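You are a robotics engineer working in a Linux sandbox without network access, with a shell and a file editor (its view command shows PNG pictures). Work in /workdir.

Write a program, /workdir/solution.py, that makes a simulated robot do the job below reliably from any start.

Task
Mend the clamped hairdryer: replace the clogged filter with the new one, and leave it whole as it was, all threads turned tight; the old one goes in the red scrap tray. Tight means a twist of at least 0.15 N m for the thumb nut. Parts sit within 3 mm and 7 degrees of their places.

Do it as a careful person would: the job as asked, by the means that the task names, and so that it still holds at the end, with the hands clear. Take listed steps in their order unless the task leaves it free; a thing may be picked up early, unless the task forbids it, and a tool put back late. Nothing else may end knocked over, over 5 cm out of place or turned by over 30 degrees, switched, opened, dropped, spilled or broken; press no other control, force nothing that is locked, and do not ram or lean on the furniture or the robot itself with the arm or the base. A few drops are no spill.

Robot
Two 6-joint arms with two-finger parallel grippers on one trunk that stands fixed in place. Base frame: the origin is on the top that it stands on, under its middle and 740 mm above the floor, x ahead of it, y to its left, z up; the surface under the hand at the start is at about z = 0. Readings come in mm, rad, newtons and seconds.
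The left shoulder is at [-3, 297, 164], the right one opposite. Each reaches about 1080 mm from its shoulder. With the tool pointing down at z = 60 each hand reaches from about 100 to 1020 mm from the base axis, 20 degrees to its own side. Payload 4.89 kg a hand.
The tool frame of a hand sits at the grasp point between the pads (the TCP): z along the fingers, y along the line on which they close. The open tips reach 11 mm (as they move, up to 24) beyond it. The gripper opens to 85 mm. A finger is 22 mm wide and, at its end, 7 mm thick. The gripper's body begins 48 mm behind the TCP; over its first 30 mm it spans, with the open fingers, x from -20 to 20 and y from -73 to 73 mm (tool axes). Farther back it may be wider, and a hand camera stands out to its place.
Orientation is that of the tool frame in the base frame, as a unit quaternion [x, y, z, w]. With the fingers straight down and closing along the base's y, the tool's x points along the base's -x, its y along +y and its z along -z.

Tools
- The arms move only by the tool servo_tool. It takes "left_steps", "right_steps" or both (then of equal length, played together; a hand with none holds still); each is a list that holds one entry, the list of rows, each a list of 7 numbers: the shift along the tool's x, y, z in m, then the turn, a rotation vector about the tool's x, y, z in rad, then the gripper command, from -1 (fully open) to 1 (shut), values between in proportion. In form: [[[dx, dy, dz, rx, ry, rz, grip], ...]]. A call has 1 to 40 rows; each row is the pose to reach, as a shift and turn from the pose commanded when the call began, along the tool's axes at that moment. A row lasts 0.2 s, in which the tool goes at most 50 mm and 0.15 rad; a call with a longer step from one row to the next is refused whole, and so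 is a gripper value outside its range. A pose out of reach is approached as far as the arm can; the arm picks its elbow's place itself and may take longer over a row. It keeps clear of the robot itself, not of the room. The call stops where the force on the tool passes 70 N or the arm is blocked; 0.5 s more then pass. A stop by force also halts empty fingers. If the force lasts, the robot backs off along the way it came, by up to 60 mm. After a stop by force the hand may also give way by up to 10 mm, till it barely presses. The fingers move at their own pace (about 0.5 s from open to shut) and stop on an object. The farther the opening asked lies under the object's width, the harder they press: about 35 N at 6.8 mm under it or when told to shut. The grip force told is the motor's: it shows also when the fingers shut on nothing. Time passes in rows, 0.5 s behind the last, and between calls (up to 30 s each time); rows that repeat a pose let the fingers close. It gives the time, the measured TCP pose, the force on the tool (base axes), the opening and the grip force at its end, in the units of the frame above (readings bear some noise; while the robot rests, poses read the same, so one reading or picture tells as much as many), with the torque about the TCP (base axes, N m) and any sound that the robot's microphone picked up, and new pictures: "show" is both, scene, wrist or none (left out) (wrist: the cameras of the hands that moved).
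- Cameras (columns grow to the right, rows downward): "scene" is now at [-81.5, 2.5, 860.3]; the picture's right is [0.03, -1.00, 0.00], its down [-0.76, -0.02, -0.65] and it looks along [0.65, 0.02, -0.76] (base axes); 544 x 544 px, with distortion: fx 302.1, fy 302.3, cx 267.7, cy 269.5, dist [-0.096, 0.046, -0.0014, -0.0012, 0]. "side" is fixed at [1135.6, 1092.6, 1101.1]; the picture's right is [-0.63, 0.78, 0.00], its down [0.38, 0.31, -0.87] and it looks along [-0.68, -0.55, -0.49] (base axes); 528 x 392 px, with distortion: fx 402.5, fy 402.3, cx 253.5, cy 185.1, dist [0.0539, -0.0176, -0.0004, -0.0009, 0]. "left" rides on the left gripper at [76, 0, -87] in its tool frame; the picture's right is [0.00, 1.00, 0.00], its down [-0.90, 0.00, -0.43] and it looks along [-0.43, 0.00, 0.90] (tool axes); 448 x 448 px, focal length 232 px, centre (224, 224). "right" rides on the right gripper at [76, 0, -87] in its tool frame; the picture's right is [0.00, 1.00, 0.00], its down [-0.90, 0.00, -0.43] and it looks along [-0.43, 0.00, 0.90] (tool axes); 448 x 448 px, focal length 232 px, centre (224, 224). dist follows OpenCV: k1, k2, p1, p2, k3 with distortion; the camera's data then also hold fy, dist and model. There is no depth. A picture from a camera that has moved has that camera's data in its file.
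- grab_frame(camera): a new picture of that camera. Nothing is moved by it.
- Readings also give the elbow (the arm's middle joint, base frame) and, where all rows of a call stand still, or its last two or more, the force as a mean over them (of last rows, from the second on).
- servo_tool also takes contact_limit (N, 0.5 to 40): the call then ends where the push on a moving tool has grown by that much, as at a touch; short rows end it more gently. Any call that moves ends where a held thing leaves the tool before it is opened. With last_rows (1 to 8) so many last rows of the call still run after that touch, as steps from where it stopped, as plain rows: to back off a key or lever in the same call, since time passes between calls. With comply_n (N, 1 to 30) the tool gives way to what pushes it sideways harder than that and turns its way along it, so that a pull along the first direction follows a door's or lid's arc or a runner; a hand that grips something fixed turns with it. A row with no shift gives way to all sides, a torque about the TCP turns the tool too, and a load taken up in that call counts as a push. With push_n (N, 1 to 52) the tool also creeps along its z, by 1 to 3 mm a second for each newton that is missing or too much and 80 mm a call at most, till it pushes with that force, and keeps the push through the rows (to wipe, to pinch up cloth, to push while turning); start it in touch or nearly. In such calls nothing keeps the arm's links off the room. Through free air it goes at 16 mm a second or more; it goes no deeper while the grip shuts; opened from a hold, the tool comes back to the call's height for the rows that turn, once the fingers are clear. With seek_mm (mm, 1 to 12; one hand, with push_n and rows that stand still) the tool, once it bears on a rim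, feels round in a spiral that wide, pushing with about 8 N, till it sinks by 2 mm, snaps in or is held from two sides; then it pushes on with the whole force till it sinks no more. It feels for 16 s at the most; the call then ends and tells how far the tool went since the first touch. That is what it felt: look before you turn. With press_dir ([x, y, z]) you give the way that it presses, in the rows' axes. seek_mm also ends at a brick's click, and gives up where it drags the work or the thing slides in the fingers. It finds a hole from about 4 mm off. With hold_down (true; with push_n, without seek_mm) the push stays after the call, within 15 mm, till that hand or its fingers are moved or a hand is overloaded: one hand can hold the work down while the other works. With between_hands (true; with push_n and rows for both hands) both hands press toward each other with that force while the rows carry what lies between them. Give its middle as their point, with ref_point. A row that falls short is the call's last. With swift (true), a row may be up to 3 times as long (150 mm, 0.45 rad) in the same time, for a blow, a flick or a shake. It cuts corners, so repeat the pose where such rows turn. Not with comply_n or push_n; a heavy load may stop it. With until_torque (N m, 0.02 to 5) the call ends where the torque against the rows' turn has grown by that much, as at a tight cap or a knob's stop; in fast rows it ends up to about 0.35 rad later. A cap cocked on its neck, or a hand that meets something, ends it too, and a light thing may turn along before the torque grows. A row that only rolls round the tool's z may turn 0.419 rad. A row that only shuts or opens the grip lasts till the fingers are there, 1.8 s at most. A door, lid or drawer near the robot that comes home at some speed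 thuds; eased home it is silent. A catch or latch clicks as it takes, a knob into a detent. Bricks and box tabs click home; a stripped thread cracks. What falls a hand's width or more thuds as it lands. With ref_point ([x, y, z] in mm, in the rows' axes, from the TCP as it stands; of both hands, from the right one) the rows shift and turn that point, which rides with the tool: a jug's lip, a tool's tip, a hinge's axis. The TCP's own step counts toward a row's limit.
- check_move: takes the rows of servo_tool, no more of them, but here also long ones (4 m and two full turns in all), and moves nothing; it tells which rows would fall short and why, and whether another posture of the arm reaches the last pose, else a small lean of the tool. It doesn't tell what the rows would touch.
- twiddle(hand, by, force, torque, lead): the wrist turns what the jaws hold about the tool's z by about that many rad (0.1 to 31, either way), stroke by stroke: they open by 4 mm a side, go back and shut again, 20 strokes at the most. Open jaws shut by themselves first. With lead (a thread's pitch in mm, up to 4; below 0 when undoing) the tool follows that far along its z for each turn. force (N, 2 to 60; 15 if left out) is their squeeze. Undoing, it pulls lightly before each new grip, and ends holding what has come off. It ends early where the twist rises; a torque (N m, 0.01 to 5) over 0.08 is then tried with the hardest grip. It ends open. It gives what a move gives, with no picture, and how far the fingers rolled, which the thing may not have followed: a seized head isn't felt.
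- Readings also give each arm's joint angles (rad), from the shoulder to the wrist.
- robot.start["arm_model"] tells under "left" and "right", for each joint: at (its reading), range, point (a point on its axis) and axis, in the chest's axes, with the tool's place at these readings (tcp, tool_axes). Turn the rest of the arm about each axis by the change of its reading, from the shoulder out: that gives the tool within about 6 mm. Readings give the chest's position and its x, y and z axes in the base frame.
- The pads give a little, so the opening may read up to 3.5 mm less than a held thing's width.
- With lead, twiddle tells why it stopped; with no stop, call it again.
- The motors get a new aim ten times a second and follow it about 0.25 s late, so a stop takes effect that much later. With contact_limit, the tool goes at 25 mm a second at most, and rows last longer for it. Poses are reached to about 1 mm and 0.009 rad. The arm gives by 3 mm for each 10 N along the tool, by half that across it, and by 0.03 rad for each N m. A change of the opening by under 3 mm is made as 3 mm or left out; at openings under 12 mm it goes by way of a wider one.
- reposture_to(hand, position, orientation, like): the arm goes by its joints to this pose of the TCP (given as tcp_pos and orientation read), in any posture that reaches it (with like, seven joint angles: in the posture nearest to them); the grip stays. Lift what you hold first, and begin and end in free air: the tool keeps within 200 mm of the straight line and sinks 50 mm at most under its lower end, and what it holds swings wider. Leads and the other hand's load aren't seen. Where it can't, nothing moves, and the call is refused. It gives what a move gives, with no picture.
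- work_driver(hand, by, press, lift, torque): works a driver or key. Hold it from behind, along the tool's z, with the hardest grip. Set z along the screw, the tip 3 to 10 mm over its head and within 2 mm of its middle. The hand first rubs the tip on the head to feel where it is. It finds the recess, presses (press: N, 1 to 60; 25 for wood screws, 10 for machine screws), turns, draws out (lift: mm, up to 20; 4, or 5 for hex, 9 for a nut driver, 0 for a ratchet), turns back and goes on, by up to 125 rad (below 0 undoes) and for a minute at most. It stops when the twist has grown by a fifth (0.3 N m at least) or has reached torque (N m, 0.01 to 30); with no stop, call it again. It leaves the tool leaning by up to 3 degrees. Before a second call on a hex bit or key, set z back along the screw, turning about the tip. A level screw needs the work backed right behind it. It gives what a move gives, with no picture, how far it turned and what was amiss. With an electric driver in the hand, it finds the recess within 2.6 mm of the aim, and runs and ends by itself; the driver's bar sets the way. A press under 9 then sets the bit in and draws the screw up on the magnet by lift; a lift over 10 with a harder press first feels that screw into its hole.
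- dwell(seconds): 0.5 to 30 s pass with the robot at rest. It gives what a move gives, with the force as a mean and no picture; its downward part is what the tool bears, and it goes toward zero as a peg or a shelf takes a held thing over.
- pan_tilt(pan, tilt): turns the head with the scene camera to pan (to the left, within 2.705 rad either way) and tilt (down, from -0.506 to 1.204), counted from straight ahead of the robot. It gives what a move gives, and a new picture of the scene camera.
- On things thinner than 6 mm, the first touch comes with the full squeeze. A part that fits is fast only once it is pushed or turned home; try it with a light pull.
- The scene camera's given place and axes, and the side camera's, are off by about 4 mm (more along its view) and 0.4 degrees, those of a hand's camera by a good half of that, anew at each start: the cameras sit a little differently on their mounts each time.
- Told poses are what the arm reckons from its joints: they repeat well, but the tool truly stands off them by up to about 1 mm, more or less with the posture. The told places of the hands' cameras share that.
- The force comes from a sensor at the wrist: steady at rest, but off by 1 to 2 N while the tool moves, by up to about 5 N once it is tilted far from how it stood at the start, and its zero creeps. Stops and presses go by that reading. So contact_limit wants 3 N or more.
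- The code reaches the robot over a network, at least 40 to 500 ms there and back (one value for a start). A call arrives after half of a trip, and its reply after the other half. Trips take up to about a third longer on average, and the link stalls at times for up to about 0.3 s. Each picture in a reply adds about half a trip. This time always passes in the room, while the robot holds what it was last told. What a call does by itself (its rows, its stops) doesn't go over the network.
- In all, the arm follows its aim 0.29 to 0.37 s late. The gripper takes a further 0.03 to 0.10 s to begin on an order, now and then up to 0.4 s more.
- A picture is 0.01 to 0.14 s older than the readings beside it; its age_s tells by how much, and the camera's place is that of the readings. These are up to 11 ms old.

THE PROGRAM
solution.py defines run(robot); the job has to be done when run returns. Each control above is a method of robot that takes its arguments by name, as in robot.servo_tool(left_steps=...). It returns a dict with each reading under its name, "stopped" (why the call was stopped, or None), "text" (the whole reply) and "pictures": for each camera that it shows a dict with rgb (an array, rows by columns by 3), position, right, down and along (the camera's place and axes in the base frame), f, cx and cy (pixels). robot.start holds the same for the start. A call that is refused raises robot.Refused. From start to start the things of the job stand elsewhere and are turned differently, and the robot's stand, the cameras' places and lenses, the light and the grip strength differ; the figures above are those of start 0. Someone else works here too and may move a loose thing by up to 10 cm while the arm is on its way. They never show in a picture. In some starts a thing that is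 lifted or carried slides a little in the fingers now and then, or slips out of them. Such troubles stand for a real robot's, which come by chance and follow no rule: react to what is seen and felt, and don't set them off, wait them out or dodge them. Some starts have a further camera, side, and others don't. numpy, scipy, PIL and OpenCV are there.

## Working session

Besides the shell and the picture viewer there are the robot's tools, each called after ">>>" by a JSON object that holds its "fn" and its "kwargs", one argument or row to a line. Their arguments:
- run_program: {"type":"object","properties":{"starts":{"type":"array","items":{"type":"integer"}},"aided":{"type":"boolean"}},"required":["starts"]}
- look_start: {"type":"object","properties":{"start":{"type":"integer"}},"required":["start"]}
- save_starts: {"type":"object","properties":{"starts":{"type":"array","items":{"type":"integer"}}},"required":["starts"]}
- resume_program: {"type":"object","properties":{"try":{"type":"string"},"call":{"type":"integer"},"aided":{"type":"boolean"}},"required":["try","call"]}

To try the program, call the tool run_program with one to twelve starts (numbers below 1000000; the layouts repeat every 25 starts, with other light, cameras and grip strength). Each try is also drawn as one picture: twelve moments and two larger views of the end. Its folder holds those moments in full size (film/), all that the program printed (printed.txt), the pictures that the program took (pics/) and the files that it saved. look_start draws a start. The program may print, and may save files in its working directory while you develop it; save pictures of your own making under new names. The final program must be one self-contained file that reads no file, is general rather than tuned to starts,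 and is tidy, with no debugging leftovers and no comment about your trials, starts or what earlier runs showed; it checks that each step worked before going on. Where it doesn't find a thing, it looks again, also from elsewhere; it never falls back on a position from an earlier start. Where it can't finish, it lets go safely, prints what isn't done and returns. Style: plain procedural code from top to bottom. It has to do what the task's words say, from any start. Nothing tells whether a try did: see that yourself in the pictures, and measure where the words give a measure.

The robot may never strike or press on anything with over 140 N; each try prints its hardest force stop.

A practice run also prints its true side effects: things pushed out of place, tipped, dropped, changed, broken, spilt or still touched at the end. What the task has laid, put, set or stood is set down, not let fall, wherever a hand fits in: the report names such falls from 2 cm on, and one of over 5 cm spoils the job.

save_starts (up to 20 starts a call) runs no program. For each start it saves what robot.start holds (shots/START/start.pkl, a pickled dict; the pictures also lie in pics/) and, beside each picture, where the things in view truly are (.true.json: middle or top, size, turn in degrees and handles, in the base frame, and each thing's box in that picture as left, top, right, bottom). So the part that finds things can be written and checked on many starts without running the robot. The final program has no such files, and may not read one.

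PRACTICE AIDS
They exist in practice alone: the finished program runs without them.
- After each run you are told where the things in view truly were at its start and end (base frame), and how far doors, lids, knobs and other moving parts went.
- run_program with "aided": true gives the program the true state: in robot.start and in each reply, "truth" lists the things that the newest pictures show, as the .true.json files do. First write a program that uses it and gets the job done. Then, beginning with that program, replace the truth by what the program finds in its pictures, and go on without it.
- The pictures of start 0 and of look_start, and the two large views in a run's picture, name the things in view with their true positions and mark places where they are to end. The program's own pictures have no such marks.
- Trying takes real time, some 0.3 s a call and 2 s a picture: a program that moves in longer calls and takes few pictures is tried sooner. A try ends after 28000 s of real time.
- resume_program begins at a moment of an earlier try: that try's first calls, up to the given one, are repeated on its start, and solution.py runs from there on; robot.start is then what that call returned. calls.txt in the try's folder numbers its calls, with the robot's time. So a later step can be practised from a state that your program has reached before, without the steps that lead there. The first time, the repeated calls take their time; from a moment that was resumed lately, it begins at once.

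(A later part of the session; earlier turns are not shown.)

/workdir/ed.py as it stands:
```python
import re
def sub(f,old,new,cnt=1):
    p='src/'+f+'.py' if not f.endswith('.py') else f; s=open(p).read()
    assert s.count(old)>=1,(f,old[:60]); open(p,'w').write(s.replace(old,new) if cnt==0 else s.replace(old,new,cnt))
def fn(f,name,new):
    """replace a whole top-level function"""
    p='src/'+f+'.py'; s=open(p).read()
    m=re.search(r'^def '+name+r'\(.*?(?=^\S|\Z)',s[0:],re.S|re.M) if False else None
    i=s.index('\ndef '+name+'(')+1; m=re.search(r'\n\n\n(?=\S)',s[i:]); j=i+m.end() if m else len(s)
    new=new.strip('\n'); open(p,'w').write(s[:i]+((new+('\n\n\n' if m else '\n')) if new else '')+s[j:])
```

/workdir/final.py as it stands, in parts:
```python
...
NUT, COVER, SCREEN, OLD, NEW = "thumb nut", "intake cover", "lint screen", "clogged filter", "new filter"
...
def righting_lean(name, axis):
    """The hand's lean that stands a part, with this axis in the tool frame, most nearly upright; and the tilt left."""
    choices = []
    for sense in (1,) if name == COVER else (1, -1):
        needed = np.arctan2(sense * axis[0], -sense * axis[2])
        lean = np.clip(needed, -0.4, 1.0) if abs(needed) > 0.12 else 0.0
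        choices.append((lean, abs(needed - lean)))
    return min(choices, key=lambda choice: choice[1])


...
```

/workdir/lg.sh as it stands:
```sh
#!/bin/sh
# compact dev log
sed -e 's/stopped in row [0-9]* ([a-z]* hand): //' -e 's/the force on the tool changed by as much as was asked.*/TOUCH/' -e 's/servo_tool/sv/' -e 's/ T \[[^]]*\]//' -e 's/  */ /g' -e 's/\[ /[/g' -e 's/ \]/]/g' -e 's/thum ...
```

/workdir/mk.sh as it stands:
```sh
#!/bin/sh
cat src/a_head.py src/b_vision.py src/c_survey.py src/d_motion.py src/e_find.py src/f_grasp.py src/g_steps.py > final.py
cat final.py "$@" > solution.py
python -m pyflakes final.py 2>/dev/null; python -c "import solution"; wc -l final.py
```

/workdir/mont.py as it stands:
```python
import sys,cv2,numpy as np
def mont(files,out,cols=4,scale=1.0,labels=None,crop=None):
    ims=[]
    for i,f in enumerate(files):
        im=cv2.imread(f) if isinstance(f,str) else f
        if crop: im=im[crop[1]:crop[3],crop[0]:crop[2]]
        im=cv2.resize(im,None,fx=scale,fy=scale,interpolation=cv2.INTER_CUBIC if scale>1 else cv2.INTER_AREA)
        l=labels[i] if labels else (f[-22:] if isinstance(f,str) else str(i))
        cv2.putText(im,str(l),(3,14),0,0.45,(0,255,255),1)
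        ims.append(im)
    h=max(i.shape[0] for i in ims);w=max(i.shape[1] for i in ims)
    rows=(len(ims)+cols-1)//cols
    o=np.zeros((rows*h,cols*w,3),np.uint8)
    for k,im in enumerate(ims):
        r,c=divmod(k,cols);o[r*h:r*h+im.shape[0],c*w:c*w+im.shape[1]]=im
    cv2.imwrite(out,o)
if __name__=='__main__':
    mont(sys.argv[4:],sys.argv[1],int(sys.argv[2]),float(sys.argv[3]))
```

>>> {"fn": "run_program", "kwargs": {
  "starts": [0,7,1,6],
  "aided": true
}}

```text
start 0: the program ran to its end; ended at 1784 s after 960 calls; force stops 0; side effects: none; picture: runs/018_start0/film.png
truly, at the start (base frame, mm): clamped hairdryer middle [579.0, -32.0, 95.0], turned 31.0 degrees; new filter middle [588.0, -280.0, 12.0], turned -76.0 degrees; lint screen middle [555.0, -61.0, 172.0], turned 31.0 degrees; intake cover middle [555.0, -61.0, 167.0], turned 31.0 degrees; thumb nut middle [555.0, -61.0, 189.0], turned 31.0 degrees; red scrap tray top [614.0, 231.0, 5.0], turned 67.0 degrees; dryer leaflet middle [311.0, -5.0, 133.0], turned 91.0 degrees
truly, at the end (base frame, mm): clamped hairdryer middle [579.0, -32.0, 95.0], turned 31.0 degrees; new filter middle [555.0, -61.0, 160.0], turned -75.0 degrees; lint screen middle [555.0, -61.0, 172.0], turned 30.0 degrees; intake cover middle [555.0, -60.0, 167.0], turned 42.0 degrees; thumb nut middle [522.0, 105.0, 7.0], turned 134.0 degrees; clogged filter middle [614.0, 230.0, 12.0], turned 31.0 degrees; red scrap tray top [614.0, 231.0, 5.0], turned 67.0 degrees; spares tray middle [563.0, -272.0, 6.0], turned 102.0 degrees; red scrap tray middle [614.0, 231.0, 11.0], turned 67.0 degrees
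The intake cover: staged.
The thumb nut: staged.
Stopped: the thumb nut would not go where it belongs.
Not done: screw the thumb nut tight; see that the clogged filter is still in the scrap tray.
pics 211 real 1534 cpu 130 sim 1784

start 7: the program ran to its end; ended at 1009 s after 466 calls; force stops 0; side effects: none; picture: runs/018_start7/film.png
truly, at the start (base frame, mm): clamped hairdryer middle [514.0, -11.0, 95.0], turned 87.0 degrees; new filter middle [489.0, -305.0, 12.0], turned 92.0 degrees; lint screen middle [524.0, -46.0, 172.0], turned 87.0 degrees; intake cover middle [524.0, -46.0, 167.0], turned 87.0 degrees; thumb nut middle [524.0, -46.0, 189.0], turned 87.0 degrees; red scrap tray top [451.0, 208.0, 5.0], turned 92.0 degrees; red scrap tray middle [451.0, 208.0, 11.0], turned 92.0 degrees; spares tray middle [520.0, -304.0, 6.0], turned 103.0 degrees
truly, at the end (base frame, mm): clamped hairdryer middle [513.0, -11.0, 95.0], turned 87.0 degrees; lint screen middle [524.0, -46.0, 172.0], turned 86.0 degrees; intake cover middle [524.0, -47.0, 167.0], turned 86.0 degrees; thumb nut middle [523.0, -47.0, 189.0], turned 134.0 degrees; clogged filter middle [449.0, 209.0, 12.0], turned 164.0 degrees; red scrap tray top [451.0, 208.0, 5.0], turned 92.0 degrees; spares tray middle [520.0, -304.0, 6.0], turned 103.0 degrees; red scrap tray middle [451.0, 208.0, 11.0], turned 92.0 degrees
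truly, parts that move: pink aftercare box lid flap turns from 90 (shut) to 0 (open) degrees: 0 at the start, 0 to 0 on the way, 0 at the end; pink aftercare box lid turns from 90 (shut) to 0 (open) degrees: 0 at the start, 0 to 0 on the way, 0 at the end
The clogged filter: staged.
The new filter: staged.
The new filter: it is no longer where it was seen.
The thumb nut: staged.
The hairdryer is mended.
pics 108 real 1068 cpu 44 sim 1009

start 1: the program ran to its end; ended at 1506 s after 894 calls; force stops 0; side effects: none; picture: runs/018_start1/film.png
truly, at the start (base frame, mm): clamped hairdryer middle [584.0, -142.0, 95.0], turned 65.0 degrees; new filter middle [505.0, -346.0, 12.0], turned -20.0 degrees; lint screen middle [580.0, -179.0, 172.0], turned 65.0 degrees; intake cover middle [580.0, -179.0, 167.0], turned 65.0 degrees; thumb nut middle [580.0, -179.0, 189.0], turned 65.0 degrees; red scrap tray top [545.0, 151.0, 5.0], turned 79.0 degrees; spares tray middle [508.0, -390.0, 6.0], turned 70.0 degrees; red scrap tray middle [545.0, 151.0, 11.0], turned 79.0 degrees; dryer leaflet middle [226.0, -67.0, 133.0], turned 99.0 degrees
truly, at the end (base frame, mm): 
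truly, parts that move: pink aftercare box lid turns from 90 (shut) to 0 (open) degrees: 0 at the start, 0 to 0 on the way, 0 at the end; pink aftercare box lid flap turns from 90 (shut) to 0 (open) degrees: 0 at the start, 0 to 0 on the way, 0 at the end
The clogged filter: staged.
The new filter: staged.
The thumb nut: the fingers met something on the way.
The thumb nut: staged.
The thumb nut: it slipped out of the fingers.
Stopped: the thumb nut would not go where it belongs.
Not done: screw the thumb nut tight; see that the clogged filter is still in the scrap tray.
pics 201 real 1369 cpu 97 sim 1506

start 6: the program ran to its end; ended at 1858 s after 1015 calls; force stops 0; side effects: none; picture: runs/018_start6/film.png
truly, at the start (base frame, mm): clamped hairdryer middle [504.0, -25.0, 95.0], turned 122.0 degrees; new filter middle [509.0, -329.0, 12.0], turned 140.0 degrees; lint screen middle [532.0, -49.0, 172.0], turned 122.0 degrees; intake cover middle [532.0, -49.0, 167.0], turned 122.0 degrees; thumb nut middle [532.0, -49.0, 189.0], turned 122.0 degrees; red scrap tray top [501.0, 200.0, 5.0], turned 88.0 degrees; spares tray middle [548.0, -309.0, 6.0], turned 92.0 degrees; red scrap tray middle [501.0, 200.0, 11.0], turned 88.0 degrees
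truly, at the end (base frame, mm): clamped hairdryer middle [504.0, -25.0, 95.0], turned 122.0 degrees; new filter middle [533.0, -49.0, 160.0], turned 135.0 degrees; lint screen middle [533.0, -49.0, 172.0], turned 104.0 degrees; intake cover middle [533.0, -49.0, 167.0], turned 134.0 degrees; thumb nut middle [427.0, -177.0, 7.0], turned -15.0 degrees; clogged filter middle [499.0, 202.0, 12.0], turned 125.0 degrees; red scrap tray top [501.0, 200.0, 5.0], turned 88.0 degrees; spares tray middle [548.0, -309.0, 6.0], turned 92.0 degrees; red scrap tray middle [501.0, 200.0, 11.0], turned 88.0 degrees
truly, parts that move: pink aftercare box inner wall turns from 90 (shut) to 0 (open) degrees: 0 at the start, 0 to 0 on the way, 0 at the end
The lint screen: staged.
The intake cover: staged.
The thumb nut: staged.
The thumb nut: it slipped out of the fingers.
Stopped: the thumb nut would not go where it belongs.
Not done: screw the thumb nut tight; see that the clogged filter is still in the scrap tray.
pics 221 real 1613 cpu 144 sim 1858
```

```bash
cd /workdir && ./lg.sh 018_start0 170 | sed -n '/STAGE nut/,$p' | head -70; cat dv.py
```

```text
 866.9 STAGE nut 1.0 [539.9 109.8 25.4] 0.2617993877991494 tilt 85.66250772206313
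 890.2 PRINT The nut: staged.
 913.4 reject nut pic 95 [655.1 207. 15.4] tilt 21.8 sc 0.37 ERR [132.1 104. 2.4] ttilt 90
 913.4 reject nut pic 95 [657.6 194.3 15.4] tilt 21.8 sc 0.30 ERR [134.6 91.3 2.4] ttilt 90
 913.4 reject nut pic 95 [656.6 192.7 15.4] tilt 21.8 sc 0.30 ERR [133.6 89.7 2.4] ttilt 90
 913.4 reject nut pic 95 [654.6 188.7 17.3] tilt 90.0 sc 0.30 ERR [131.6 85.7 4.3] ttilt 90
 913.4 reject nut pic 95 [661.2 204.4 17.3] tilt 90.0 sc 0.23 ERR [138.2 101.4 4.3] ttilt 90
 913.4 reject nut pic 95 [672.8 215. 17.3] tilt 90.0 sc 0.21 ERR [149.8 112. 4.3] ttilt 90
 913.4 reject nut pic 95 [661.7 217.3 15.4] tilt 21.8 sc 0.37 ERR [138.7 114.3 2.4] ttilt 90
 913.4 reject nut pic 95 [662.8 204.5 15.4] tilt 21.8 sc 0.35 ERR [139.8 101.5 2.4] ttilt 90
 913.4 reject nut pic 95 [662.3 200.9 15.4] tilt 21.8 sc 0.28 ERR [139.3 97.9 2.4] ttilt 90
 913.4 reject nut pic 95 [660.2 198.3 17.3] tilt 90.0 sc 0.29 ERR [137.2 95.3 4.3] ttilt 90
 913.4 reject nut pic 95 [667.3 208. 17.3] tilt 90.0 sc 0.27 ERR [144.3 105. 4.3] ttilt 90
 933.4 reject nut pic 97 [520.3 103.2 11.] tilt 0.0 sc 0.42 ERR [-2.7 0.2 -2.] ttilt 90
 933.4 reject nut pic 97 [510.6 99.1 15.4] tilt 21.8 sc 0.65 ERR [-12.4 -3.9 2.4] ttilt 90
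 933.4 reject nut pic 97 [510.1 100.6 15.4] tilt 21.8 sc 0.56 ERR [-12.9 -2.4 2.4] ttilt 90
 933.4 reject nut pic 97 [520.3 101.1 15.4] tilt 21.8 sc 0.50 ERR [-2.7 -1.9 2.4] ttilt 90
 933.4 reject nut pic 97 [528.1 103.2 11.] tilt 0.0 sc 0.32 ERR [5.1 0.2 -2.] ttilt 90
 933.4 reject nut pic 97 [525.9 107.2 15.4] tilt 21.8 sc 0.36 ERR [2.9 4.2 2.4] ttilt 90
 933.4 reject nut pic 97 [525.4 104.7 15.4] tilt 21.8 sc 0.32 ERR [2.4 1.7 2.4] ttilt 90
 933.4 reject nut pic 97 [527.5 107.7 15.4] tilt 21.8 sc 0.31 ERR [4.5 4.7 2.4] ttilt 90
 933.4 reject nut pic 97 [520.8 111.2 17.3] tilt 90.0 sc 0.36 ERR [-2.2 8.2 4.3] ttilt 90
 933.4 reject nut pic 97 [520.8 110.7 17.3] tilt 90.0 sc 0.32 ERR [-2.2 7.7 4.3] ttilt 90
 933.4 reject nut pic 97 [526.9 106.2 17.3] tilt 90.0 sc 0.28 ERR [3.9 3.2 4.3] ttilt 90
 933.4 find nut pic 97 [523.2 102.7 13.2] tilt 89.0 sc 0.58 ERR [0.2 -0.3 0.2] ttilt 90
 933.4 grasps left 50 yaw 0.27 lean -0.25 open 41 z 29.2 cost 3.4
 942.6 stud [554.9 -61. 190.] off [0.2 -0.1 0.] 0.84
 942.6 tray scrap None [(None, 67.0), ([614.0, 231.0, 11.0], 67.0)]
 942.6 grasps left 50 yaw 0.27 lean -0.25 open 41 z 29.2 cost 3.4
 949.8 recheck 6 nut pic 99 [-0.1 0.1 0.] [523.1 102.9 13.3] tilt 90.0 sc 0.81 ERR [0.1 -0.1 0.3] ttilt 90
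 949.8 recheck 2.4 nut pic 99 [0.2 0.1 0.] [523.1 102.8 13.3] tilt 90.0 sc 0.81 ERR [0.1 -0.2 0.3] ttilt 90
 949.8 grasps left 45 yaw 0.25 lean -0.25 open 41 z 29.2 cost 3.4
 957.4 recheck 3 nut pic 100 [0.2 0. 0.] [523.3 102.8 13.3] tilt 90.0 sc 0.52 ERR [0.3 -0.2 0.3] ttilt 90
 975.1 sv left [535.8 108.6 22.1] F [0.2, 0.8, 1.5] w 26.0 34.3 TOUCH
 981.4 set down left [522. 105. 0.] yaw 0.26 lean 1.00 swing 0.36
 987.0 find nut pic 102 [523.6 106.1 6.3] tilt 2.9 sc 0.94
 987.0 grasps left 496 yaw 0.00 lean 0.00 open 41 z 26.0 cost -1.4
 989.8 stud [555. -60.8 190.] off [0.1 0.2 0.] 0.90
 989.8 tray scrap (array([591.8, 234.8]), -24) []
 989.8 grasps left 496 yaw 0.00 lean 0.00 open 41 z 26.0 cost -1.4
 996.8 recheck 6 nut pic 104 [-0.1 -0. 0.] [523.6 106. 7.] tilt 0.0 sc 0.84
 996.8 recheck 2.4 nut pic 104 [0.1 0.1 0.] [524.2 106. 7.] tilt 180.0 sc 0.89
 996.8 grasps left 497 yaw 0.00 lean 0.00 open 41 z 26.0 cost -1.4
1005.2 recheck 3 nut pic 105 [0.3 0.3 0.] [524.4 106.3 7.] tilt 180.0 sc 0.84
1015.6 sv left [523.1 104.9 25.7] F [0.5, -0.1, 1.9] w 26.5 33.9 TOUCH
1021.2 set down left [522. 105. 0.] yaw 0.00 lean 0.00 swing 0.36
1023.9 find nut pic 107 [521.4 104.3 7.7] tilt 1.2 sc 0.94 ERR [-0.6 -0.7 0.7] ttilt 180
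1023.9 grasps left 503 yaw 0.00 lean 0.00 open 41 z 26.0 cost -1.4
1027.6 stud [554.9 -61.1 190.] off [-0.1 -0.3 0.] 0.87
1027.6 tray scrap (array([592.8, 237.1]), -24) [(None, 67.0), ([614.0, 231.0, 11.0], 67.0)]
1027.6 grasps left 503 yaw 0.00 lean 0.00 open 41 z 26.0 cost -1.4
1035.3 recheck 6 nut pic 109 [0.4 0.3 0.] [521.8 104.6 7.] tilt 0.0 sc 0.85 ERR [-0.2 -0.4 0.] ttilt 180
1035.3 recheck 2.4 nut pic 109 [0.6 0.1 0.] [522.4 104.6 7.] tilt 180.0 sc 0.89 ERR [0.4 -0.4 0.] ttilt 180
1035.3 grasps left 496 yaw 0.00 lean 0.00 open 41 z 26.0 cost -1.4
1044.0 recheck 3 nut pic 110 [0.2 0.2 0.] [522.5 104.8 7.] tilt 180.0 sc 0.86 ERR [0.5 -0.2 0.] ttilt 180
1054.4 sv left [522.4 105.2 25.6] F [0.8, 0.4, 1.6] w 26.5 34.3 TOUCH
1059.8 set down left [522. 105. 0.] yaw 0.00 lean 0.00 swing 0.36
1062.5 find nut pic 112 [521.3 105.2 7.5] tilt 2.5 sc 0.93 ERR [-0.7 0.2 0.5] ttilt 180
1062.5 grasps left 503 yaw 0.00 lean 0.00 open 41 z 26.0 cost -1.4
1065.4 stud [555. -60.8 190.] off [0.1 0.3 0.] 0.89
1065.4 tray scrap (array([590.7, 234.1]), -24) [(None, 67.0), ([614.0, 231.0, 11.0], 67.0)]
1065.4 grasps left 503 yaw 0.00 lean 0.00 open 41 z 26.0 cost -1.4
1072.2 recheck 6 nut pic 114 [0.4 0. 0.] [521.7 105.2 7.] tilt 0.0 sc 0.86 ERR [-0.3 0.2 0.] ttilt 180
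1072.2 recheck 2.4 nut pic 114 [0.8 0.3 0.] [522.3 105.2 7.] tilt 180.0 sc 0.89 ERR [0.3 0.2 0.] ttilt 180
1072.2 grasps left 496 yaw 0.00 lean 0.00 open 41 z 26.0 cost -1.4
1077.7 recheck 3 nut pic 115 [-0.2 -0. 0.] [522.2 105.2 7.] tilt 180.0 sc 0.85 ERR [0.2 0.2 0.] ttilt 180
1088.1 sv left [522.1 105.1 26.] F [0.7, -0.1, 1.4] w 26.5 33.7 TOUCH
1094.3 set down left [522. 105. 0.] yaw 0.00 lean 0.00 swing 0.36
1097.0 find nut pic 117 [521.1 104.4 6.4] tilt 1.5 sc 0.95 ERR [-0.9 -0.6 -0.6] ttilt 180
1097.0 grasps left 503 yaw 0.00 lean 0.00 open 41 z 26.0 cost -1.4
import pickle,sys,time
from final import *
from mont import mont
np.set_printoptions(precision=2,suppress=True,linewidth=200)
def P(run): return pickle.load(open(f'runs/{run}/pics.pkl','rb'))
def V(e): return make_view(e['pic'],e['mount'],e['grey'])
def T(e,name):
    for t in e['truth'] or []:
        if t['name']==name: return t
def crop(e,c,half=45,out=300):
    v=V(e); uv=project(v,np.array(c,float)); s=np.linalg.norm(project(v,np.array(c,float)+half*v.axes[:,0])-uv)
    k=out/(2*s); M=np.array([[k,0,out/2-k*uv[0]],[0,k,out/2-k*uv[1]]])
    im=cv2.warpAffine(e['pic']['rgb'][...,::-1].copy(),M,(out,out),flags=cv2.INTER_CUBIC)
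    return im,(lambda X:(project(v,X)@M[:,:2].T+M[:,2]))
def show(run,idx,cols=4,scale=0.8):
    p=P(run); mont([p[i]['pic']['rgb'][...,::-1].copy() for i in idx],'v/a.png',cols,scale,labels=['%d t=%.0f'%(i,p[i]['t']) for i in idx])
```

```bash
cd /workdir && for r in 018_start7 018_start1 018_start6; do echo == $r; ./lg.sh $r 150 | grep -v 'reject\|tray \|stud \|recheck 6\|recheck 3' | sed -n '/STAGE nut/,$p' | head -28; done
```

```text
== 018_start7
 740.7 STAGE nut 1.5 [595. 395. 62.] 0.5235987755982988 tilt 114.43303222398188
 759.4 PRINT The nut: staged.
 765.9 find nut pic 91 [550.4 369.9 7.8] tilt 1.5 sc 0.94 ERR [-0.6 -0.1 0.8] ttilt 0
 765.9 grasps left 720 yaw 0.00 lean 0.00 open 41 z 26.0 cost -1.4
 770.6 grasps left 720 yaw 0.00 lean 0.00 open 41 z 26.0 cost -1.4
 778.3 recheck 2.4 nut pic 93 [0.6 0. 0.] [551. 370.3 7.] tilt 0.0 sc 0.92 ERR [0. 0.3 0.] ttilt 0
 778.3 grasps left 720 yaw 0.00 lean 0.00 open 41 z 26.0 cost -1.4
 797.9 held nut pic 95 slide [-0.3 -0. 0.] w 26.5 37.0 [523.1 -46.8 207.2] tilt 0.2 sc 0.89 ERR [0.1 0.2 0.2] ttilt 0
 803.9 sv left [524.1 -46.6 213.7] F [0.4, 0.6, 0.1] w 26.5 36.9 TOUCH
 807.7 sv left [523.9 -46.5 213.7] F [1.1, -0.6, 0.5] w 26.5 36.7 seek it sank and bears again, or is held from two sides; the comm
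 872.1 twiddle left [523. -46.6 210.2] F [0.0, -0.2, -0.6] w 39.3 0.0 
 880.8 find nut pic 97 [523.7 -46.6 191.4] tilt 1.5 sc 0.89 ERR [0.7 0.4 -0.6] ttilt 0
 880.8 grasps left 1 yaw 0.00 lean 0.00 open 41 z 208.0 cost 0.0
 884.1 recheck 2.4 nut pic 98 [1.3 -0.1 0.] [524.9 -46.8 189.] tilt 0.0 sc 0.93 ERR [1.9 0.2 -3.] ttilt 0
 884.1 grasps left 1 yaw 0.00 lean 0.00 open 41 z 208.0 cost 0.0
 952.4 twiddle left [523.1 -46.6 205.3] F [-0.5, -0.6, -0.2] w 39.3 0.1 
 961.3 find nut pic 100 [523.2 -46.5 189.2] tilt 1.4 sc 0.89 ERR [0.2 0.5 0.2] ttilt 0
 961.3 grasps left 1 yaw 0.00 lean 0.00 open 41 z 208.0 cost 0.0
 964.6 recheck 2.4 nut pic 101 [-0.1 -0.1 0.] [523.1 -46.8 189.] tilt 0.0 sc 0.89 ERR [0.1 0.2 0.] ttilt 0
 964.6 grasps left 1 yaw 0.00 lean 0.00 open 41 z 208.0 cost 0.0
 981.9 twiddle left [523. -46.4 208.1] F [-0.1, 0.0, -1.1] w 39.9 0.0 the twist at the wrist rose to the torque asked for
 986.0 find nut pic 103 [523.4 -46.6 188.7] tilt 0.9 sc 0.87 ERR [0.4 0.4 -0.3] ttilt 0
 986.0 grasps left 1 yaw 0.00 lean 0.00 open 41 z 208.0 cost 0.0
 989.2 recheck 2.4 nut pic 104 [-0. 0. 0.] [523.4 -46.6 189.] tilt 0.0 sc 0.84 ERR [0.4 0.4 0.] ttilt 0
 989.2 grasps left 1 yaw 0.00 lean 0.00 open 41 z 208.0 cost 0.0
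 998.8 sv left [523.9 -46.6 208.3] F [0.0, -0.5, -0.1] w 25.6 33.4 the torque grew by the amount asked; the commanded pose is n
1005.5 find old pic 106 [449.1 208.1 13.6] tilt 6.3 sc 0.86 ERR [0.1 -0.9 1.6] ttilt 180
1009.4 PRINT The hairdryer is mended.
== 018_start1
 767.4 STAGE nut 1.5 [466.5 -12.7 62.] 0.5235987755982988 tilt 114.34953732002649
 786.6 PRINT The nut: staged.
 792.6 find nut pic 92 [459.8 -15.9 6.3] tilt 2.1 sc 0.94
 792.6 grasps left 606 yaw 0.00 lean 0.00 open 41 z 26.0 cost -1.4
 795.1 grasps left 606 yaw 0.00 lean 0.00 open 41 z 26.0 cost -1.4
 802.2 recheck 2.4 nut pic 94 [-0.7 -1.7 0.] [460.1 -17.4 7.] tilt 180.0 sc 0.92
 802.2 grasps left 598 yaw 0.00 lean 0.00 open 41 z 26.0 cost -1.4
 831.6 sv left [456.3 -9.3 26.1] F [0.1, 0.4, 0.3] w 25.5 15.4 TOUCH
 837.2 set down left [456. -9. 0.] yaw 0.00 lean 0.00 swing 0.60
 839.5 find nut pic 97 [456. -7.9 6.5] tilt 1.5 sc 0.95
 839.5 grasps left 620 yaw 0.00 lean 0.00 open 41 z 26.0 cost -1.4
 841.9 grasps left 620 yaw 0.00 lean 0.00 open 41 z 26.0 cost -1.4
 848.1 recheck 2.4 nut pic 99 [-1.2 -0.5 0.] [455.4 -9.1 7.] tilt 180.0 sc 0.90
 848.1 grasps left 620 yaw 0.00 lean 0.00 open 41 z 26.0 cost -1.4
 860.6 sv left [455.3 -8.9 77.8] F [0.3, 0.6, -0.6] w 18.9 0.1 the held thing left the tool; the commanded pose is now the 
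 860.6 PRINT The nut: it slipped out of the fingers.
 864.8 find nut pic 102 [449. -22. 5.9] tilt 2.8 sc 0.95
 864.8 grasps left 600 yaw 0.00 lean 0.00 open 41 z 26.0 cost -1.4
 867.2 grasps left 600 yaw 0.00 lean 0.00 open 41 z 26.0 cost -1.4
 872.9 recheck 2.4 nut pic 104 [-0.2 -0.3 0.] [449.5 -22.9 7.] tilt 180.0 sc 0.90
 872.9 grasps left 596 yaw 0.00 lean 0.00 open 41 z 26.0 cost -1.4
 891.1 sv left [429. -45.8 27.6] F [-0.1, 0.6, 1.6] w 25.5 16.1 TOUCH
 896.0 set down left [429. -45. 0.] yaw 0.00 lean 0.00 swing 0.67
 898.3 find nut pic 107 [428.9 -44.6 5.8] tilt 1.0 sc 0.95
 898.3 grasps left 560 yaw 0.00 lean 0.00 open 41 z 26.0 cost -1.4
 900.8 grasps left 560 yaw 0.00 lean 0.00 open 41 z 26.0 cost -1.4
 906.3 recheck 2.4 nut pic 109 [-0.5 -0.5 0.] [428.7 -45.6 7.] tilt 180.0 sc 0.91
 906.3 grasps left 560 yaw 0.00 lean 0.00 open 41 z 26.0 cost -1.4
== 018_start6
 963.7 STAGE nut 1.0 [444.3 -177. 26.3] 0.0 tilt 86.1921419144342
 985.7 PRINT The nut: staged.
1010.5 find nut pic 107 [427. -180.3 13.2] tilt 89.9 sc 0.55 ERR [-0. -0.3 0.2] ttilt 90
1010.5 grasps right 50 yaw -0.02 lean -0.25 open 41 z 29.2 cost 3.3
1020.2 grasps right 50 yaw -0.02 lean -0.25 open 41 z 29.2 cost 3.3
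1027.4 recheck 2.4 nut pic 109 [0.3 -0.2 0.] [431. -180.6 13.3] tilt 90.0 sc 0.53 ERR [4. -0.6 0.3] ttilt 90
1027.4 grasps right 50 yaw -0.01 lean -0.25 open 41 z 29.2 cost 3.3
1056.5 sv right [440.4 -176.8 22.] F [-1.7, 1.3, 0.3] w 25.9 24.0 TOUCH
1062.4 set down right [426. -177. 0.] yaw 0.00 lean 1.00 swing 0.28
1068.8 find nut pic 112 [427.4 -176.9 5.3] tilt 1.9 sc 0.94 ERR [-0.6 0.1 -1.7] ttilt 180
1068.8 grasps right 525 yaw 0.00 lean 0.00 open 41 z 26.0 cost -1.4
1071.5 grasps right 525 yaw 0.00 lean 0.00 open 41 z 26.0 cost -1.4
1079.4 recheck 2.4 nut pic 114 [0.1 0. 0.] [427.9 -176.9 7.] tilt 180.0 sc 0.90 ERR [-0.1 0.1 0.] ttilt 180
1079.4 grasps right 525 yaw 0.00 lean 0.00 open 41 z 26.0 cost -1.4
1097.0 sv right [426.4 -176.8 28.1] F [-0.1, -0.1, 1.0] w 25.5 24.2 TOUCH
1102.2 set down right [426. -177. 0.] yaw 0.00 lean 0.00 swing 0.28
1105.0 find nut pic 117 [425.7 -176.7 5.5] tilt 4.6 sc 0.94 ERR [-0.3 0.3 -1.5] ttilt 180
1105.0 grasps right 526 yaw 0.00 lean 0.00 open 41 z 26.0 cost -1.4
1108.1 grasps right 526 yaw 0.00 lean 0.00 open 41 z 26.0 cost -1.4
1115.1 recheck 2.4 nut pic 119 [0.4 0.3 0.] [426.5 -176.6 7.] tilt 180.0 sc 0.89 ERR [0.5 0.4 0.] ttilt 180
1115.1 grasps right 530 yaw 0.00 lean 0.00 open 41 z 26.0 cost -1.4
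1133.4 sv right [426.5 -177. 26.] F [-0.7, 0.1, 0.8] w 25.5 24.3 TOUCH
1139.1 set down right [426. -177. 0.] yaw 0.00 lean 0.00 swing 0.28
1142.7 find nut pic 122 [425.7 -176.9 6.5] tilt 1.5 sc 0.94 ERR [-0.3 0.1 -0.5] ttilt 180
1142.7 grasps right 526 yaw 0.00 lean 0.00 open 41 z 26.0 cost -1.4
1146.2 grasps right 526 yaw 0.00 lean 0.00 open 41 z 26.0 cost -1.4
1154.3 recheck 2.4 nut pic 124 [0.5 0.1 0.] [426.5 -176.6 7.] tilt 180.0 sc 0.89 ERR [0.5 0.4 0.] ttilt 180
1154.3 grasps right 530 yaw 0.00 lean 0.00 open 41 z 26.0 cost -1.4
```

```bash
cd /workdir && ./lg.sh 018_start7 150 | grep -v 'reject\|tray \|stud ' | sed -n '/STAGE old/,/STAGE nut/p' | head -90
```

```text
 408.7 STAGE old 1.5 [623.7 290.7 62.] 0.7853981633974483 tilt 85.94366926962347
 427.1 PRINT The old: staged.
 433.6 find old pic 45 [636.4 312.6 6.6] tilt 6.8 sc 0.81
 435.8 grasps left 720 yaw 0.00 lean 0.00 open 66 z 24.0 cost -1.4
 435.8 grasps left 720 yaw 0.00 lean 0.00 open 66 z 24.0 cost -1.4
 442.8 recheck 6 old pic 47 [-0.3 0.6 0.] [636.1 313.2 7.5] tilt 0.0 sc 0.76
 442.8 recheck 2.4 old pic 47 [-0.3 0.3 0.] [636.1 313.2 7.5] tilt 0.0 sc 0.76
 442.8 grasps left 720 yaw 0.00 lean 0.00 open 66 z 24.0 cost -1.4
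 450.5 recheck 3 old pic 48 [0.4 -0. 0.] [636.5 313.2 7.5] tilt 0.0 sc 0.78
 455.0 sv left [636.4 313.2 24.3] F [-0.1, 0.2, 0.4] w 43.7 6.1 the held thing left the tool; the commanded pose is now the
 467.3 sv left [449.2 208.6 28.9] F [0.6, 0.2, 0.4] w 42.8 3.0 TOUCH
 473.0 set down left [449.3 208.6 5.] yaw 0.00 lean 0.00 swing 0.19
 475.5 find old pic 50 [449.6 208. 11.7] tilt 7.7 sc 0.85 ERR [0.6 -1. -0.3] ttilt 180
 482.2 find new pic 53 [488.3 -305.2 12.] tilt 1.5 sc 0.86 ERR [-0.7 -0.2 0.] ttilt 0
 482.2 grasps right 725 yaw 0.00 lean 0.00 open 66 z 29.0 cost -1.4
 485.9 grasps right 725 yaw 0.00 lean 0.00 open 66 z 29.0 cost -1.4
 496.1 recheck 6 new pic 55 [0.4 0.3 0.] [488.7 -304.9 12.5] tilt 0.0 sc 0.83 ERR [-0.3 0.1 0.5] ttilt 0
 496.1 recheck 2.4 new pic 55 [0.4 0.2 0.] [488.7 -304.9 12.5] tilt 0.0 sc 0.83 ERR [-0.3 0.1 0.5] ttilt 0
 496.1 grasps right 725 yaw 0.00 lean 0.00 open 66 z 29.0 cost -1.4
 503.6 recheck 3 new pic 56 [0.2 -0.2 0.] [488.9 -305.1 12.5] tilt 0.0 sc 0.82 ERR [-0.1 -0.1 0.5] ttilt 0
 512.6 STAGE new 1.5 [407. -171. 62.] 0.0 tilt 114.43328072743054
 532.3 PRINT The new: staged.
 538.0 find new pic 58 [416.1 -174.9 7.6] tilt 1.5 sc 0.90 ERR [-0.9 -0.9 -0.4] ttilt 180
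 538.0 grasps right 580 yaw 0.00 lean 0.00 open 66 z 24.0 cost -1.4
 540.5 grasps right 580 yaw 0.00 lean 0.00 open 66 z 24.0 cost -1.4
 547.2 recheck 6 new pic 60 [4.5 -3.9 0.] [420.6 -178.8 7.5] tilt 0.0 sc 0.06 ERR [-52.4 -7.8 -0.5] ttilt 180
 547.2 PRINT The new: it is no longer where it was seen.
 552.8 find new pic 62 [472.8 -170.8 6.5] tilt 2.8 sc 0.90 ERR [-0.2 0.2 -1.5] ttilt 180
 552.8 grasps right 537 yaw 0.00 lean 0.00 open 66 z 24.0 cost -1.4
 555.3 grasps right 537 yaw 0.00 lean 0.00 open 66 z 24.0 cost -1.4
 561.6 recheck 6 new pic 64 [0.6 0.1 0.] [473.4 -170.7 7.5] tilt 0.0 sc 0.91 ERR [0.4 0.3 -0.5] ttilt 180
 561.6 recheck 2.4 new pic 64 [0.7 0.2 0.] [473.4 -170.7 7.5] tilt 0.0 sc 0.91 ERR [0.4 0.3 -0.5] ttilt 180
 561.6 grasps right 537 yaw 0.00 lean 0.00 open 66 z 24.0 cost -1.4
 569.1 recheck 3 new pic 65 [-0. 0.3 0.] [473.4 -170.4 7.5] tilt 0.0 sc 0.87 ERR [0.4 0.6 -0.5] ttilt 180
 582.8 held new pic 66 slide [0.5 0.4 0.] w 43.3 2.3 [524.5 -45.8 208.1] tilt 0.3 sc 0.81 ERR [0.5 0.2 0.1] ttilt 180
 588.7 sv right [522.8 -46.7 212.6] F [0.0, 0.1, -0.3] w 43.3 2.0 TOUCH
 606.1 sv right [522.7 -46.2 174.2] F [-0.7, 0.8, 2.6] w 43.7 2.5 seek 
 611.9 find new pic 68 [523.4 -46.4 158.4] tilt 1.6 sc 0.79
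 618.5 find screen pic 70 [479.6 395.4 4.4] tilt 0.7 sc 0.90
 618.5 grasps left 680 yaw 0.00 lean 0.00 open 66 z 22.5 cost -1.4
 623.1 grasps left 680 yaw 0.00 lean 0.00 open 66 z 22.5 cost -1.4
 631.4 recheck 6 screen pic 72 [0.5 0.2 0.] [480.1 395.6 5.] tilt 0.0 sc 0.91
 631.4 recheck 2.4 screen pic 72 [0.4 0.1 0.] [480.1 395.7 5.] tilt 0.0 sc 0.91
 631.4 grasps left 682 yaw 0.00 lean 0.00 open 66 z 22.5 cost -1.4
 639.0 recheck 3 screen pic 73 [-0. -0.4 0.] [480.1 395.2 5.] tilt 0.0 sc 0.92
 649.9 held screen pic 74 slide [-0.3 -0. 0.] w 52.1 37.1 [523.1 -47.3 206.4] tilt 0.2 sc 0.87
 664.0 find screen pic 76 [523.8 -45.8 172.4] tilt 1.1 sc 0.75 ERR [-0.2 0.2 0.4] ttilt 0
 668.0 find cover pic 78 [615.7 182.8 14.3] tilt 1.4 sc 0.68 ERR [-0.3 -0.2 -0.7] ttilt 0
 668.0 grasps left 625 yaw 0.00 lean 0.00 open 73 z 30.0 cost -1.4
 671.0 grasps left 625 yaw 0.00 lean 0.00 open 73 z 30.0 cost -1.4
 677.1 recheck 6 cover pic 80 [-0.2 -0.2 0.] [615.5 182.6 15.] tilt 0.0 sc 0.81 ERR [-0.5 -0.4 0.] ttilt 0
 677.1 recheck 2.4 cover pic 80 [-0.2 0.2 0.] [615.5 182.6 15.] tilt 0.0 sc 0.81 ERR [-0.5 -0.4 0.] ttilt 0
 677.1 grasps left 625 yaw 0.00 lean 0.00 open 73 z 30.0 cost -1.4
 684.9 recheck 3 cover pic 81 [-0. 0.2 0.] [615.4 182.8 15.] tilt 0.0 sc 0.84 ERR [-0.6 -0.2 0.] ttilt 0
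 694.9 held cover pic 82 slide [0.2 0. 0.] w 59.6 37.0 [523.6 -46.5 215.9] tilt 0.1 sc 0.72 ERR [0.6 -0.5 -0.1] ttilt 0
 704.7 sv left [523.5 -46.8 181.9] F [0.8, 0.3, 0.1] w 59.2 36.8 TOUCH
 713.7 find cover pic 84 [524.3 -46.6 166.6] tilt 1.6 sc 0.66 ERR [0.3 0.4 -0.4] ttilt 0
 718.3 find nut pic 86 [575.8 383.8 6.8] tilt 1.6 sc 0.94 ERR [-0.2 -0.2 -0.2] ttilt 0
 718.3 grasps left 720 yaw 0.00 lean 0.00 open 41 z 26.0 cost -1.4
 722.1 grasps left 720 yaw 0.00 lean 0.00 open 41 z 26.0 cost -1.4
 730.7 recheck 6 nut pic 88 [0.6 -0.4 0.] [576.4 383.4 7.] tilt 0.0 sc 0.86 ERR [0.4 -0.6 0.] ttilt 0
 730.7 recheck 2.4 nut pic 88 [0.4 -0.3 0.] [576.4 383.4 7.] tilt 0.0 sc 0.86 ERR [0.4 -0.6 0.] ttilt 0
 730.7 grasps left 720 yaw 0.00 lean 0.00 open 41 z 26.0 cost -1.4
 735.8 recheck 3 nut pic 89 [0.2 0.1 0.] [576.7 383.5 7.] tilt 0.0 sc 0.85 ERR [0.7 -0.5 0.] ttilt 0
 740.7 STAGE nut 1.5 [595. 395. 62.] 0.5235987755982988 tilt 114.43303222398188
```

```bash
cd /workdir && python - <<'E'
from ed import *
sub('src/e_find.py','for sense in (1,) if name == COVER else (1, -1):','for sense in (1,) if name in (COVER, NUT) else (1, -1):')
E
./mk.sh dev.py stage.py
```

```text
1404 final.pyTraceback (most recent call last):
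  File "<stdin>", line 2, in <module>
  File "/workdir/ed.py", line 4, in sub
    assert s.count(old)>=1,(f,old[:60]); open(p,'w').write(s.replace(old,new) if cnt==0 else s.replace(old,new,cnt))
           ^^^^^^^^^^^^^^^
AssertionError: ('src/e_find.py', 'for sense in (1,) if name == COVER else (1, -1):')
```

>>> {"fn": "run_program", "kwargs": {
  "starts": [0,1,6,2,10,13],
  "aided": true
}}

```text
start 0: the program ran to its end; ended at 1758 s after 963 calls; force stops 0; side effects: none; picture: runs/019_start0/film.png
truly, at the start (base frame, mm): clamped hairdryer middle [579.0, -32.0, 95.0], turned 31.0 degrees; new filter middle [588.0, -280.0, 12.0], turned -76.0 degrees; lint screen middle [555.0, -61.0, 172.0], turned 31.0 degrees; intake cover middle [555.0, -61.0, 167.0], turned 31.0 degrees; thumb nut middle [555.0, -61.0, 189.0], turned 31.0 degrees; red scrap tray top [614.0, 231.0, 5.0], turned 67.0 degrees; dryer leaflet middle [311.0, -5.0, 133.0], turned 91.0 degrees
truly, at the end (base frame, mm): clamped hairdryer middle [579.0, -33.0, 95.0], turned 31.0 degrees; new filter middle [555.0, -61.0, 160.0], turned -75.0 degrees; lint screen middle [554.0, -61.0, 172.0], turned 30.0 degrees; intake cover middle [555.0, -61.0, 167.0], turned 42.0 degrees; thumb nut middle [522.0, 105.0, 7.0], turned -45.0 degrees; clogged filter middle [616.0, 231.0, 12.0], turned 30.0 degrees; red scrap tray top [614.0, 231.0, 5.0], turned 67.0 degrees; spares tray middle [563.0, -272.0, 6.0], turned 102.0 degrees; red scrap tray middle [614.0, 231.0, 11.0], turned 67.0 degrees
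The intake cover: staged.
The thumb nut: staged.
Stopped: the thumb nut would not go where it belongs.
Not done: screw the thumb nut tight; see that the clogged filter is still in the scrap tray.
pics 211 real 1660 cpu 113 sim 1758

start 1: the program ran to its end; ended at 1416 s after 739 calls; force stops 0; side effects: none; picture: runs/019_start1/film.png
truly, at the start (base frame, mm): clamped hairdryer middle [584.0, -142.0, 95.0], turned 65.0 degrees; new filter middle [505.0, -346.0, 12.0], turned -20.0 degrees; lint screen middle [580.0, -179.0, 172.0], turned 65.0 degrees; intake cover middle [580.0, -179.0, 167.0], turned 65.0 degrees; thumb nut middle [580.0, -179.0, 189.0], turned 65.0 degrees; red scrap tray top [545.0, 151.0, 5.0], turned 79.0 degrees; spares tray middle [508.0, -390.0, 6.0], turned 70.0 degrees; red scrap tray middle [545.0, 151.0, 11.0], turned 79.0 degrees; dryer leaflet middle [226.0, -67.0, 133.0], turned 99.0 degrees
truly, at the end (base frame, mm): 
truly, parts that move: pink aftercare box lid turns from 90 (shut) to 0 (open) degrees: 0 at the start, 0 to 0 on the way, 0 at the end; pink aftercare box lid flap turns from 90 (shut) to 0 (open) degrees: 0 at the start, 0 to 0 on the way, 0 at the end
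The clogged filter: staged.
The new filter: staged.
The thumb nut: staged.
The thumb nut: it is no longer where it was seen.
The thumb nut: it slipped out of the fingers.
The hairdryer is mended.
pics 167 real 1648 cpu 65 sim 1416

start 6: the program ran to its end; ended at 1826 s after 1028 calls; force stops 0; side effects: none; picture: runs/019_start6/film.png
truly, at the start (base frame, mm): clamped hairdryer middle [504.0, -25.0, 95.0], turned 122.0 degrees; new filter middle [509.0, -329.0, 12.0], turned 140.0 degrees; lint screen middle [532.0, -49.0, 172.0], turned 122.0 degrees; intake cover middle [532.0, -49.0, 167.0], turned 122.0 degrees; thumb nut middle [532.0, -49.0, 189.0], turned 122.0 degrees; red scrap tray top [501.0, 200.0, 5.0], turned 88.0 degrees; spares tray middle [548.0, -309.0, 6.0], turned 92.0 degrees; red scrap tray middle [501.0, 200.0, 11.0], turned 88.0 degrees
truly, at the end (base frame, mm): clamped hairdryer middle [504.0, -25.0, 95.0], turned 122.0 degrees; new filter middle [533.0, -49.0, 160.0], turned 136.0 degrees; lint screen middle [533.0, -49.0, 172.0], turned 115.0 degrees; intake cover middle [532.0, -48.0, 167.0], turned 167.0 degrees; thumb nut middle [426.0, -177.0, 7.0], turned -15.0 degrees; clogged filter middle [500.0, 202.0, 12.0], turned 122.0 degrees; red scrap tray top [501.0, 200.0, 5.0], turned 88.0 degrees; spares tray middle [548.0, -309.0, 6.0], turned 92.0 degrees; red scrap tray middle [501.0, 200.0, 11.0], turned 88.0 degrees
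truly, parts that move: pink aftercare box inner wall turns from 90 (shut) to 0 (open) degrees: 0 at the start, 0 to 0 on the way, 0 at the end
The lint screen: staged.
The intake cover: staged.
The thumb nut: staged.
The thumb nut: it slipped out of the fingers.
The thumb nut: it slipped out of the fingers.
The thumb nut: it slipped out of the fingers.
Stopped: the thumb nut would not go where it belongs.
Not done: screw the thumb nut tight; see that the clogged filter is still in the scrap tray.
pics 221 real 1762 cpu 132 sim 1826

start 2: the program ran to its end; ended at 1123 s after 535 calls; force stops 0; side effects: none; picture: runs/019_start2/film.png
truly, at the start (base frame, mm): clamped hairdryer middle [565.0, 48.0, 95.0], turned 50.0 degrees; new filter middle [551.0, -260.0, 12.0], turned -75.0 degrees; lint screen middle [551.0, 13.0, 172.0], turned 50.0 degrees; intake cover middle [551.0, 13.0, 167.0], turned 50.0 degrees; thumb nut middle [551.0, 13.0, 189.0], turned 50.0 degrees; red scrap tray top [478.0, 299.0, 5.0], turned 99.0 degrees; spares tray middle [547.0, -301.0, 6.0], turned 94.0 degrees; red scrap tray middle [478.0, 299.0, 11.0], turned 99.0 degrees
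truly, at the end (base frame, mm): clamped hairdryer middle [564.0, 47.0, 95.0], turned 49.0 degrees; new filter middle [551.0, 12.0, 160.0], turned -14.0 degrees; intake cover middle [550.0, 13.0, 167.0], turned -162.0 degrees; thumb nut middle [550.0, 13.0, 189.0], turned 31.0 degrees; clogged filter middle [477.0, 298.0, 12.0], turned 47.0 degrees; red scrap tray top [478.0, 299.0, 5.0], turned 99.0 degrees; spares tray middle [547.0, -301.0, 6.0], turned 94.0 degrees; red scrap tray middle [478.0, 299.0, 11.0], turned 99.0 degrees
truly, parts that move: pink aftercare box lid flap turns from 90 (shut) to 0 (open) degrees: 0 at the start, 0 to 0 on the way, 0 at the end; pink aftercare box lid turns from 90 (shut) to 0 (open) degrees: 0 at the start, 0 to 0 on the way, 0 at the end; pink aftercare box back wall turns from 90 (shut) to 0 (open) degrees: -0 at the start, -0 to -0 on the way, -0 at the end
The new filter: staged.
The lint screen: staged.
The intake cover: staged.
The hairdryer is mended.
pics 116 real 1331 cpu 48 sim 1122

start 10: the program ran to its end; ended at 1537 s after 649 calls; force stops 0; side effects: none; picture: runs/019_start10/film.png
truly, at the start (base frame, mm): clamped hairdryer middle [552.0, -114.0, 95.0], turned 65.0 degrees; new filter middle [545.0, -364.0, 12.0], turned 162.0 degrees; lint screen middle [548.0, -151.0, 172.0], turned 65.0 degrees; intake cover middle [548.0, -151.0, 167.0], turned 65.0 degrees; thumb nut middle [548.0, -151.0, 189.0], turned 65.0 degrees; red scrap tray top [494.0, 180.0, 5.0], turned 115.0 degrees; red scrap tray middle [494.0, 180.0, 11.0], turned 115.0 degrees; dryer leaflet middle [238.0, -70.0, 133.0], turned 91.0 degrees; spares tray middle [556.0, -397.0, 6.0], turned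 72.0 degrees
truly, at the end (base frame, mm): clamped hairdryer middle [552.0, -115.0, 95.0], turned 64.0 degrees; lint screen middle [547.0, -151.0, 172.0], turned 45.0 degrees; intake cover middle [548.0, -152.0, 167.0], turned 42.0 degrees; thumb nut middle [548.0, -151.0, 189.0], turned -78.0 degrees; clogged filter middle [492.0, 181.0, 12.0], turned 65.0 degrees; red scrap tray top [494.0, 180.0, 5.0], turned 115.0 degrees; spares tray middle [556.0, -397.0, 6.0], turned 72.0 degrees; red scrap tray middle [494.0, 180.0, 11.0], turned 115.0 degrees
truly, parts that move: pink aftercare box left side turns from 90 (shut) to 0 (open) degrees: -0 at the start, -0 to -0 on the way, -0 at the end; pink aftercare box front wall turns from 90 (shut) to 0 (open) degrees: -0 at the start, -0 to -0 on the way, -0 at the end; pink aftercare box right side turns from 90 (shut) to 0 (open) degrees: -0 at the start, -0 to -0 on the way, -0 at the end; pink aftercare box inner wall turns from 90 (shut) to 0 (open) degrees: 0 at the start, 0 to 0 on the way, 0 at the end
The lint screen: staged.
The lint screen: there is no free place for it.
The lint screen: it is no longer where it was seen.
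The intake cover: staged.
The intake cover: it is no longer where it was seen.
The intake cover: it is no longer where it was seen.
The thumb nut: staged.
The hairdryer is mended.
pics 141 real 1625 cpu 85 sim 1536

start 13: the program ran to its end; ended at 1830 s after 987 calls; force stops 0; side effects: none; picture: runs/019_start13/film.png
truly, at the start (base frame, mm): clamped hairdryer middle [464.0, -52.0, 95.0], turned 108.0 degrees; new filter middle [459.0, -371.0, 12.0], turned -14.0 degrees; lint screen middle [486.0, -82.0, 172.0], turned 108.0 degrees; intake cover middle [486.0, -82.0, 167.0], turned 108.0 degrees; thumb nut middle [486.0, -82.0, 189.0], turned 108.0 degrees; red scrap tray top [524.0, 178.0, 5.0], turned 101.0 degrees; spares tray middle [515.0, -394.0, 6.0], turned 109.0 degrees; red scrap tray middle [524.0, 178.0, 11.0], turned 101.0 degrees
truly, at the end (base frame, mm): clamped hairdryer middle [464.0, -53.0, 95.0], turned 108.0 degrees; lint screen middle [487.0, -83.0, 172.0], turned 105.0 degrees; intake cover middle [486.0, -83.0, 167.0], turned 107.0 degrees; thumb nut middle [330.0, 309.0, 7.0], turned -45.0 degrees; clogged filter middle [522.0, 179.0, 12.0], turned 120.0 degrees; red scrap tray top [524.0, 178.0, 5.0], turned 101.0 degrees; spares tray middle [514.0, -394.0, 6.0], turned 109.0 degrees; red scrap tray middle [524.0, 178.0, 11.0], turned 101.0 degrees
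truly, parts that move: pink aftercare box lid turns from 90 (shut) to 0 (open) degrees: 0 at the start, 0 to 0 on the way, 0 at the end
The clogged filter: staged.
The new filter: the fingers met something on the way.
The new filter: the right hand was stopped: stopped in row 9 (right hand): the arm was blocked (upper arm on something outside); the commanded pose is now the measured one.
The new filter: its hole did not find the stud.
The thumb nut: staged.
Stopped: the thumb nut would not go where it belongs.
Not done: screw the thumb nut tight; see that the clogged filter is still in the scrap tray.
pics 211 real 1768 cpu 79 sim 1830
```

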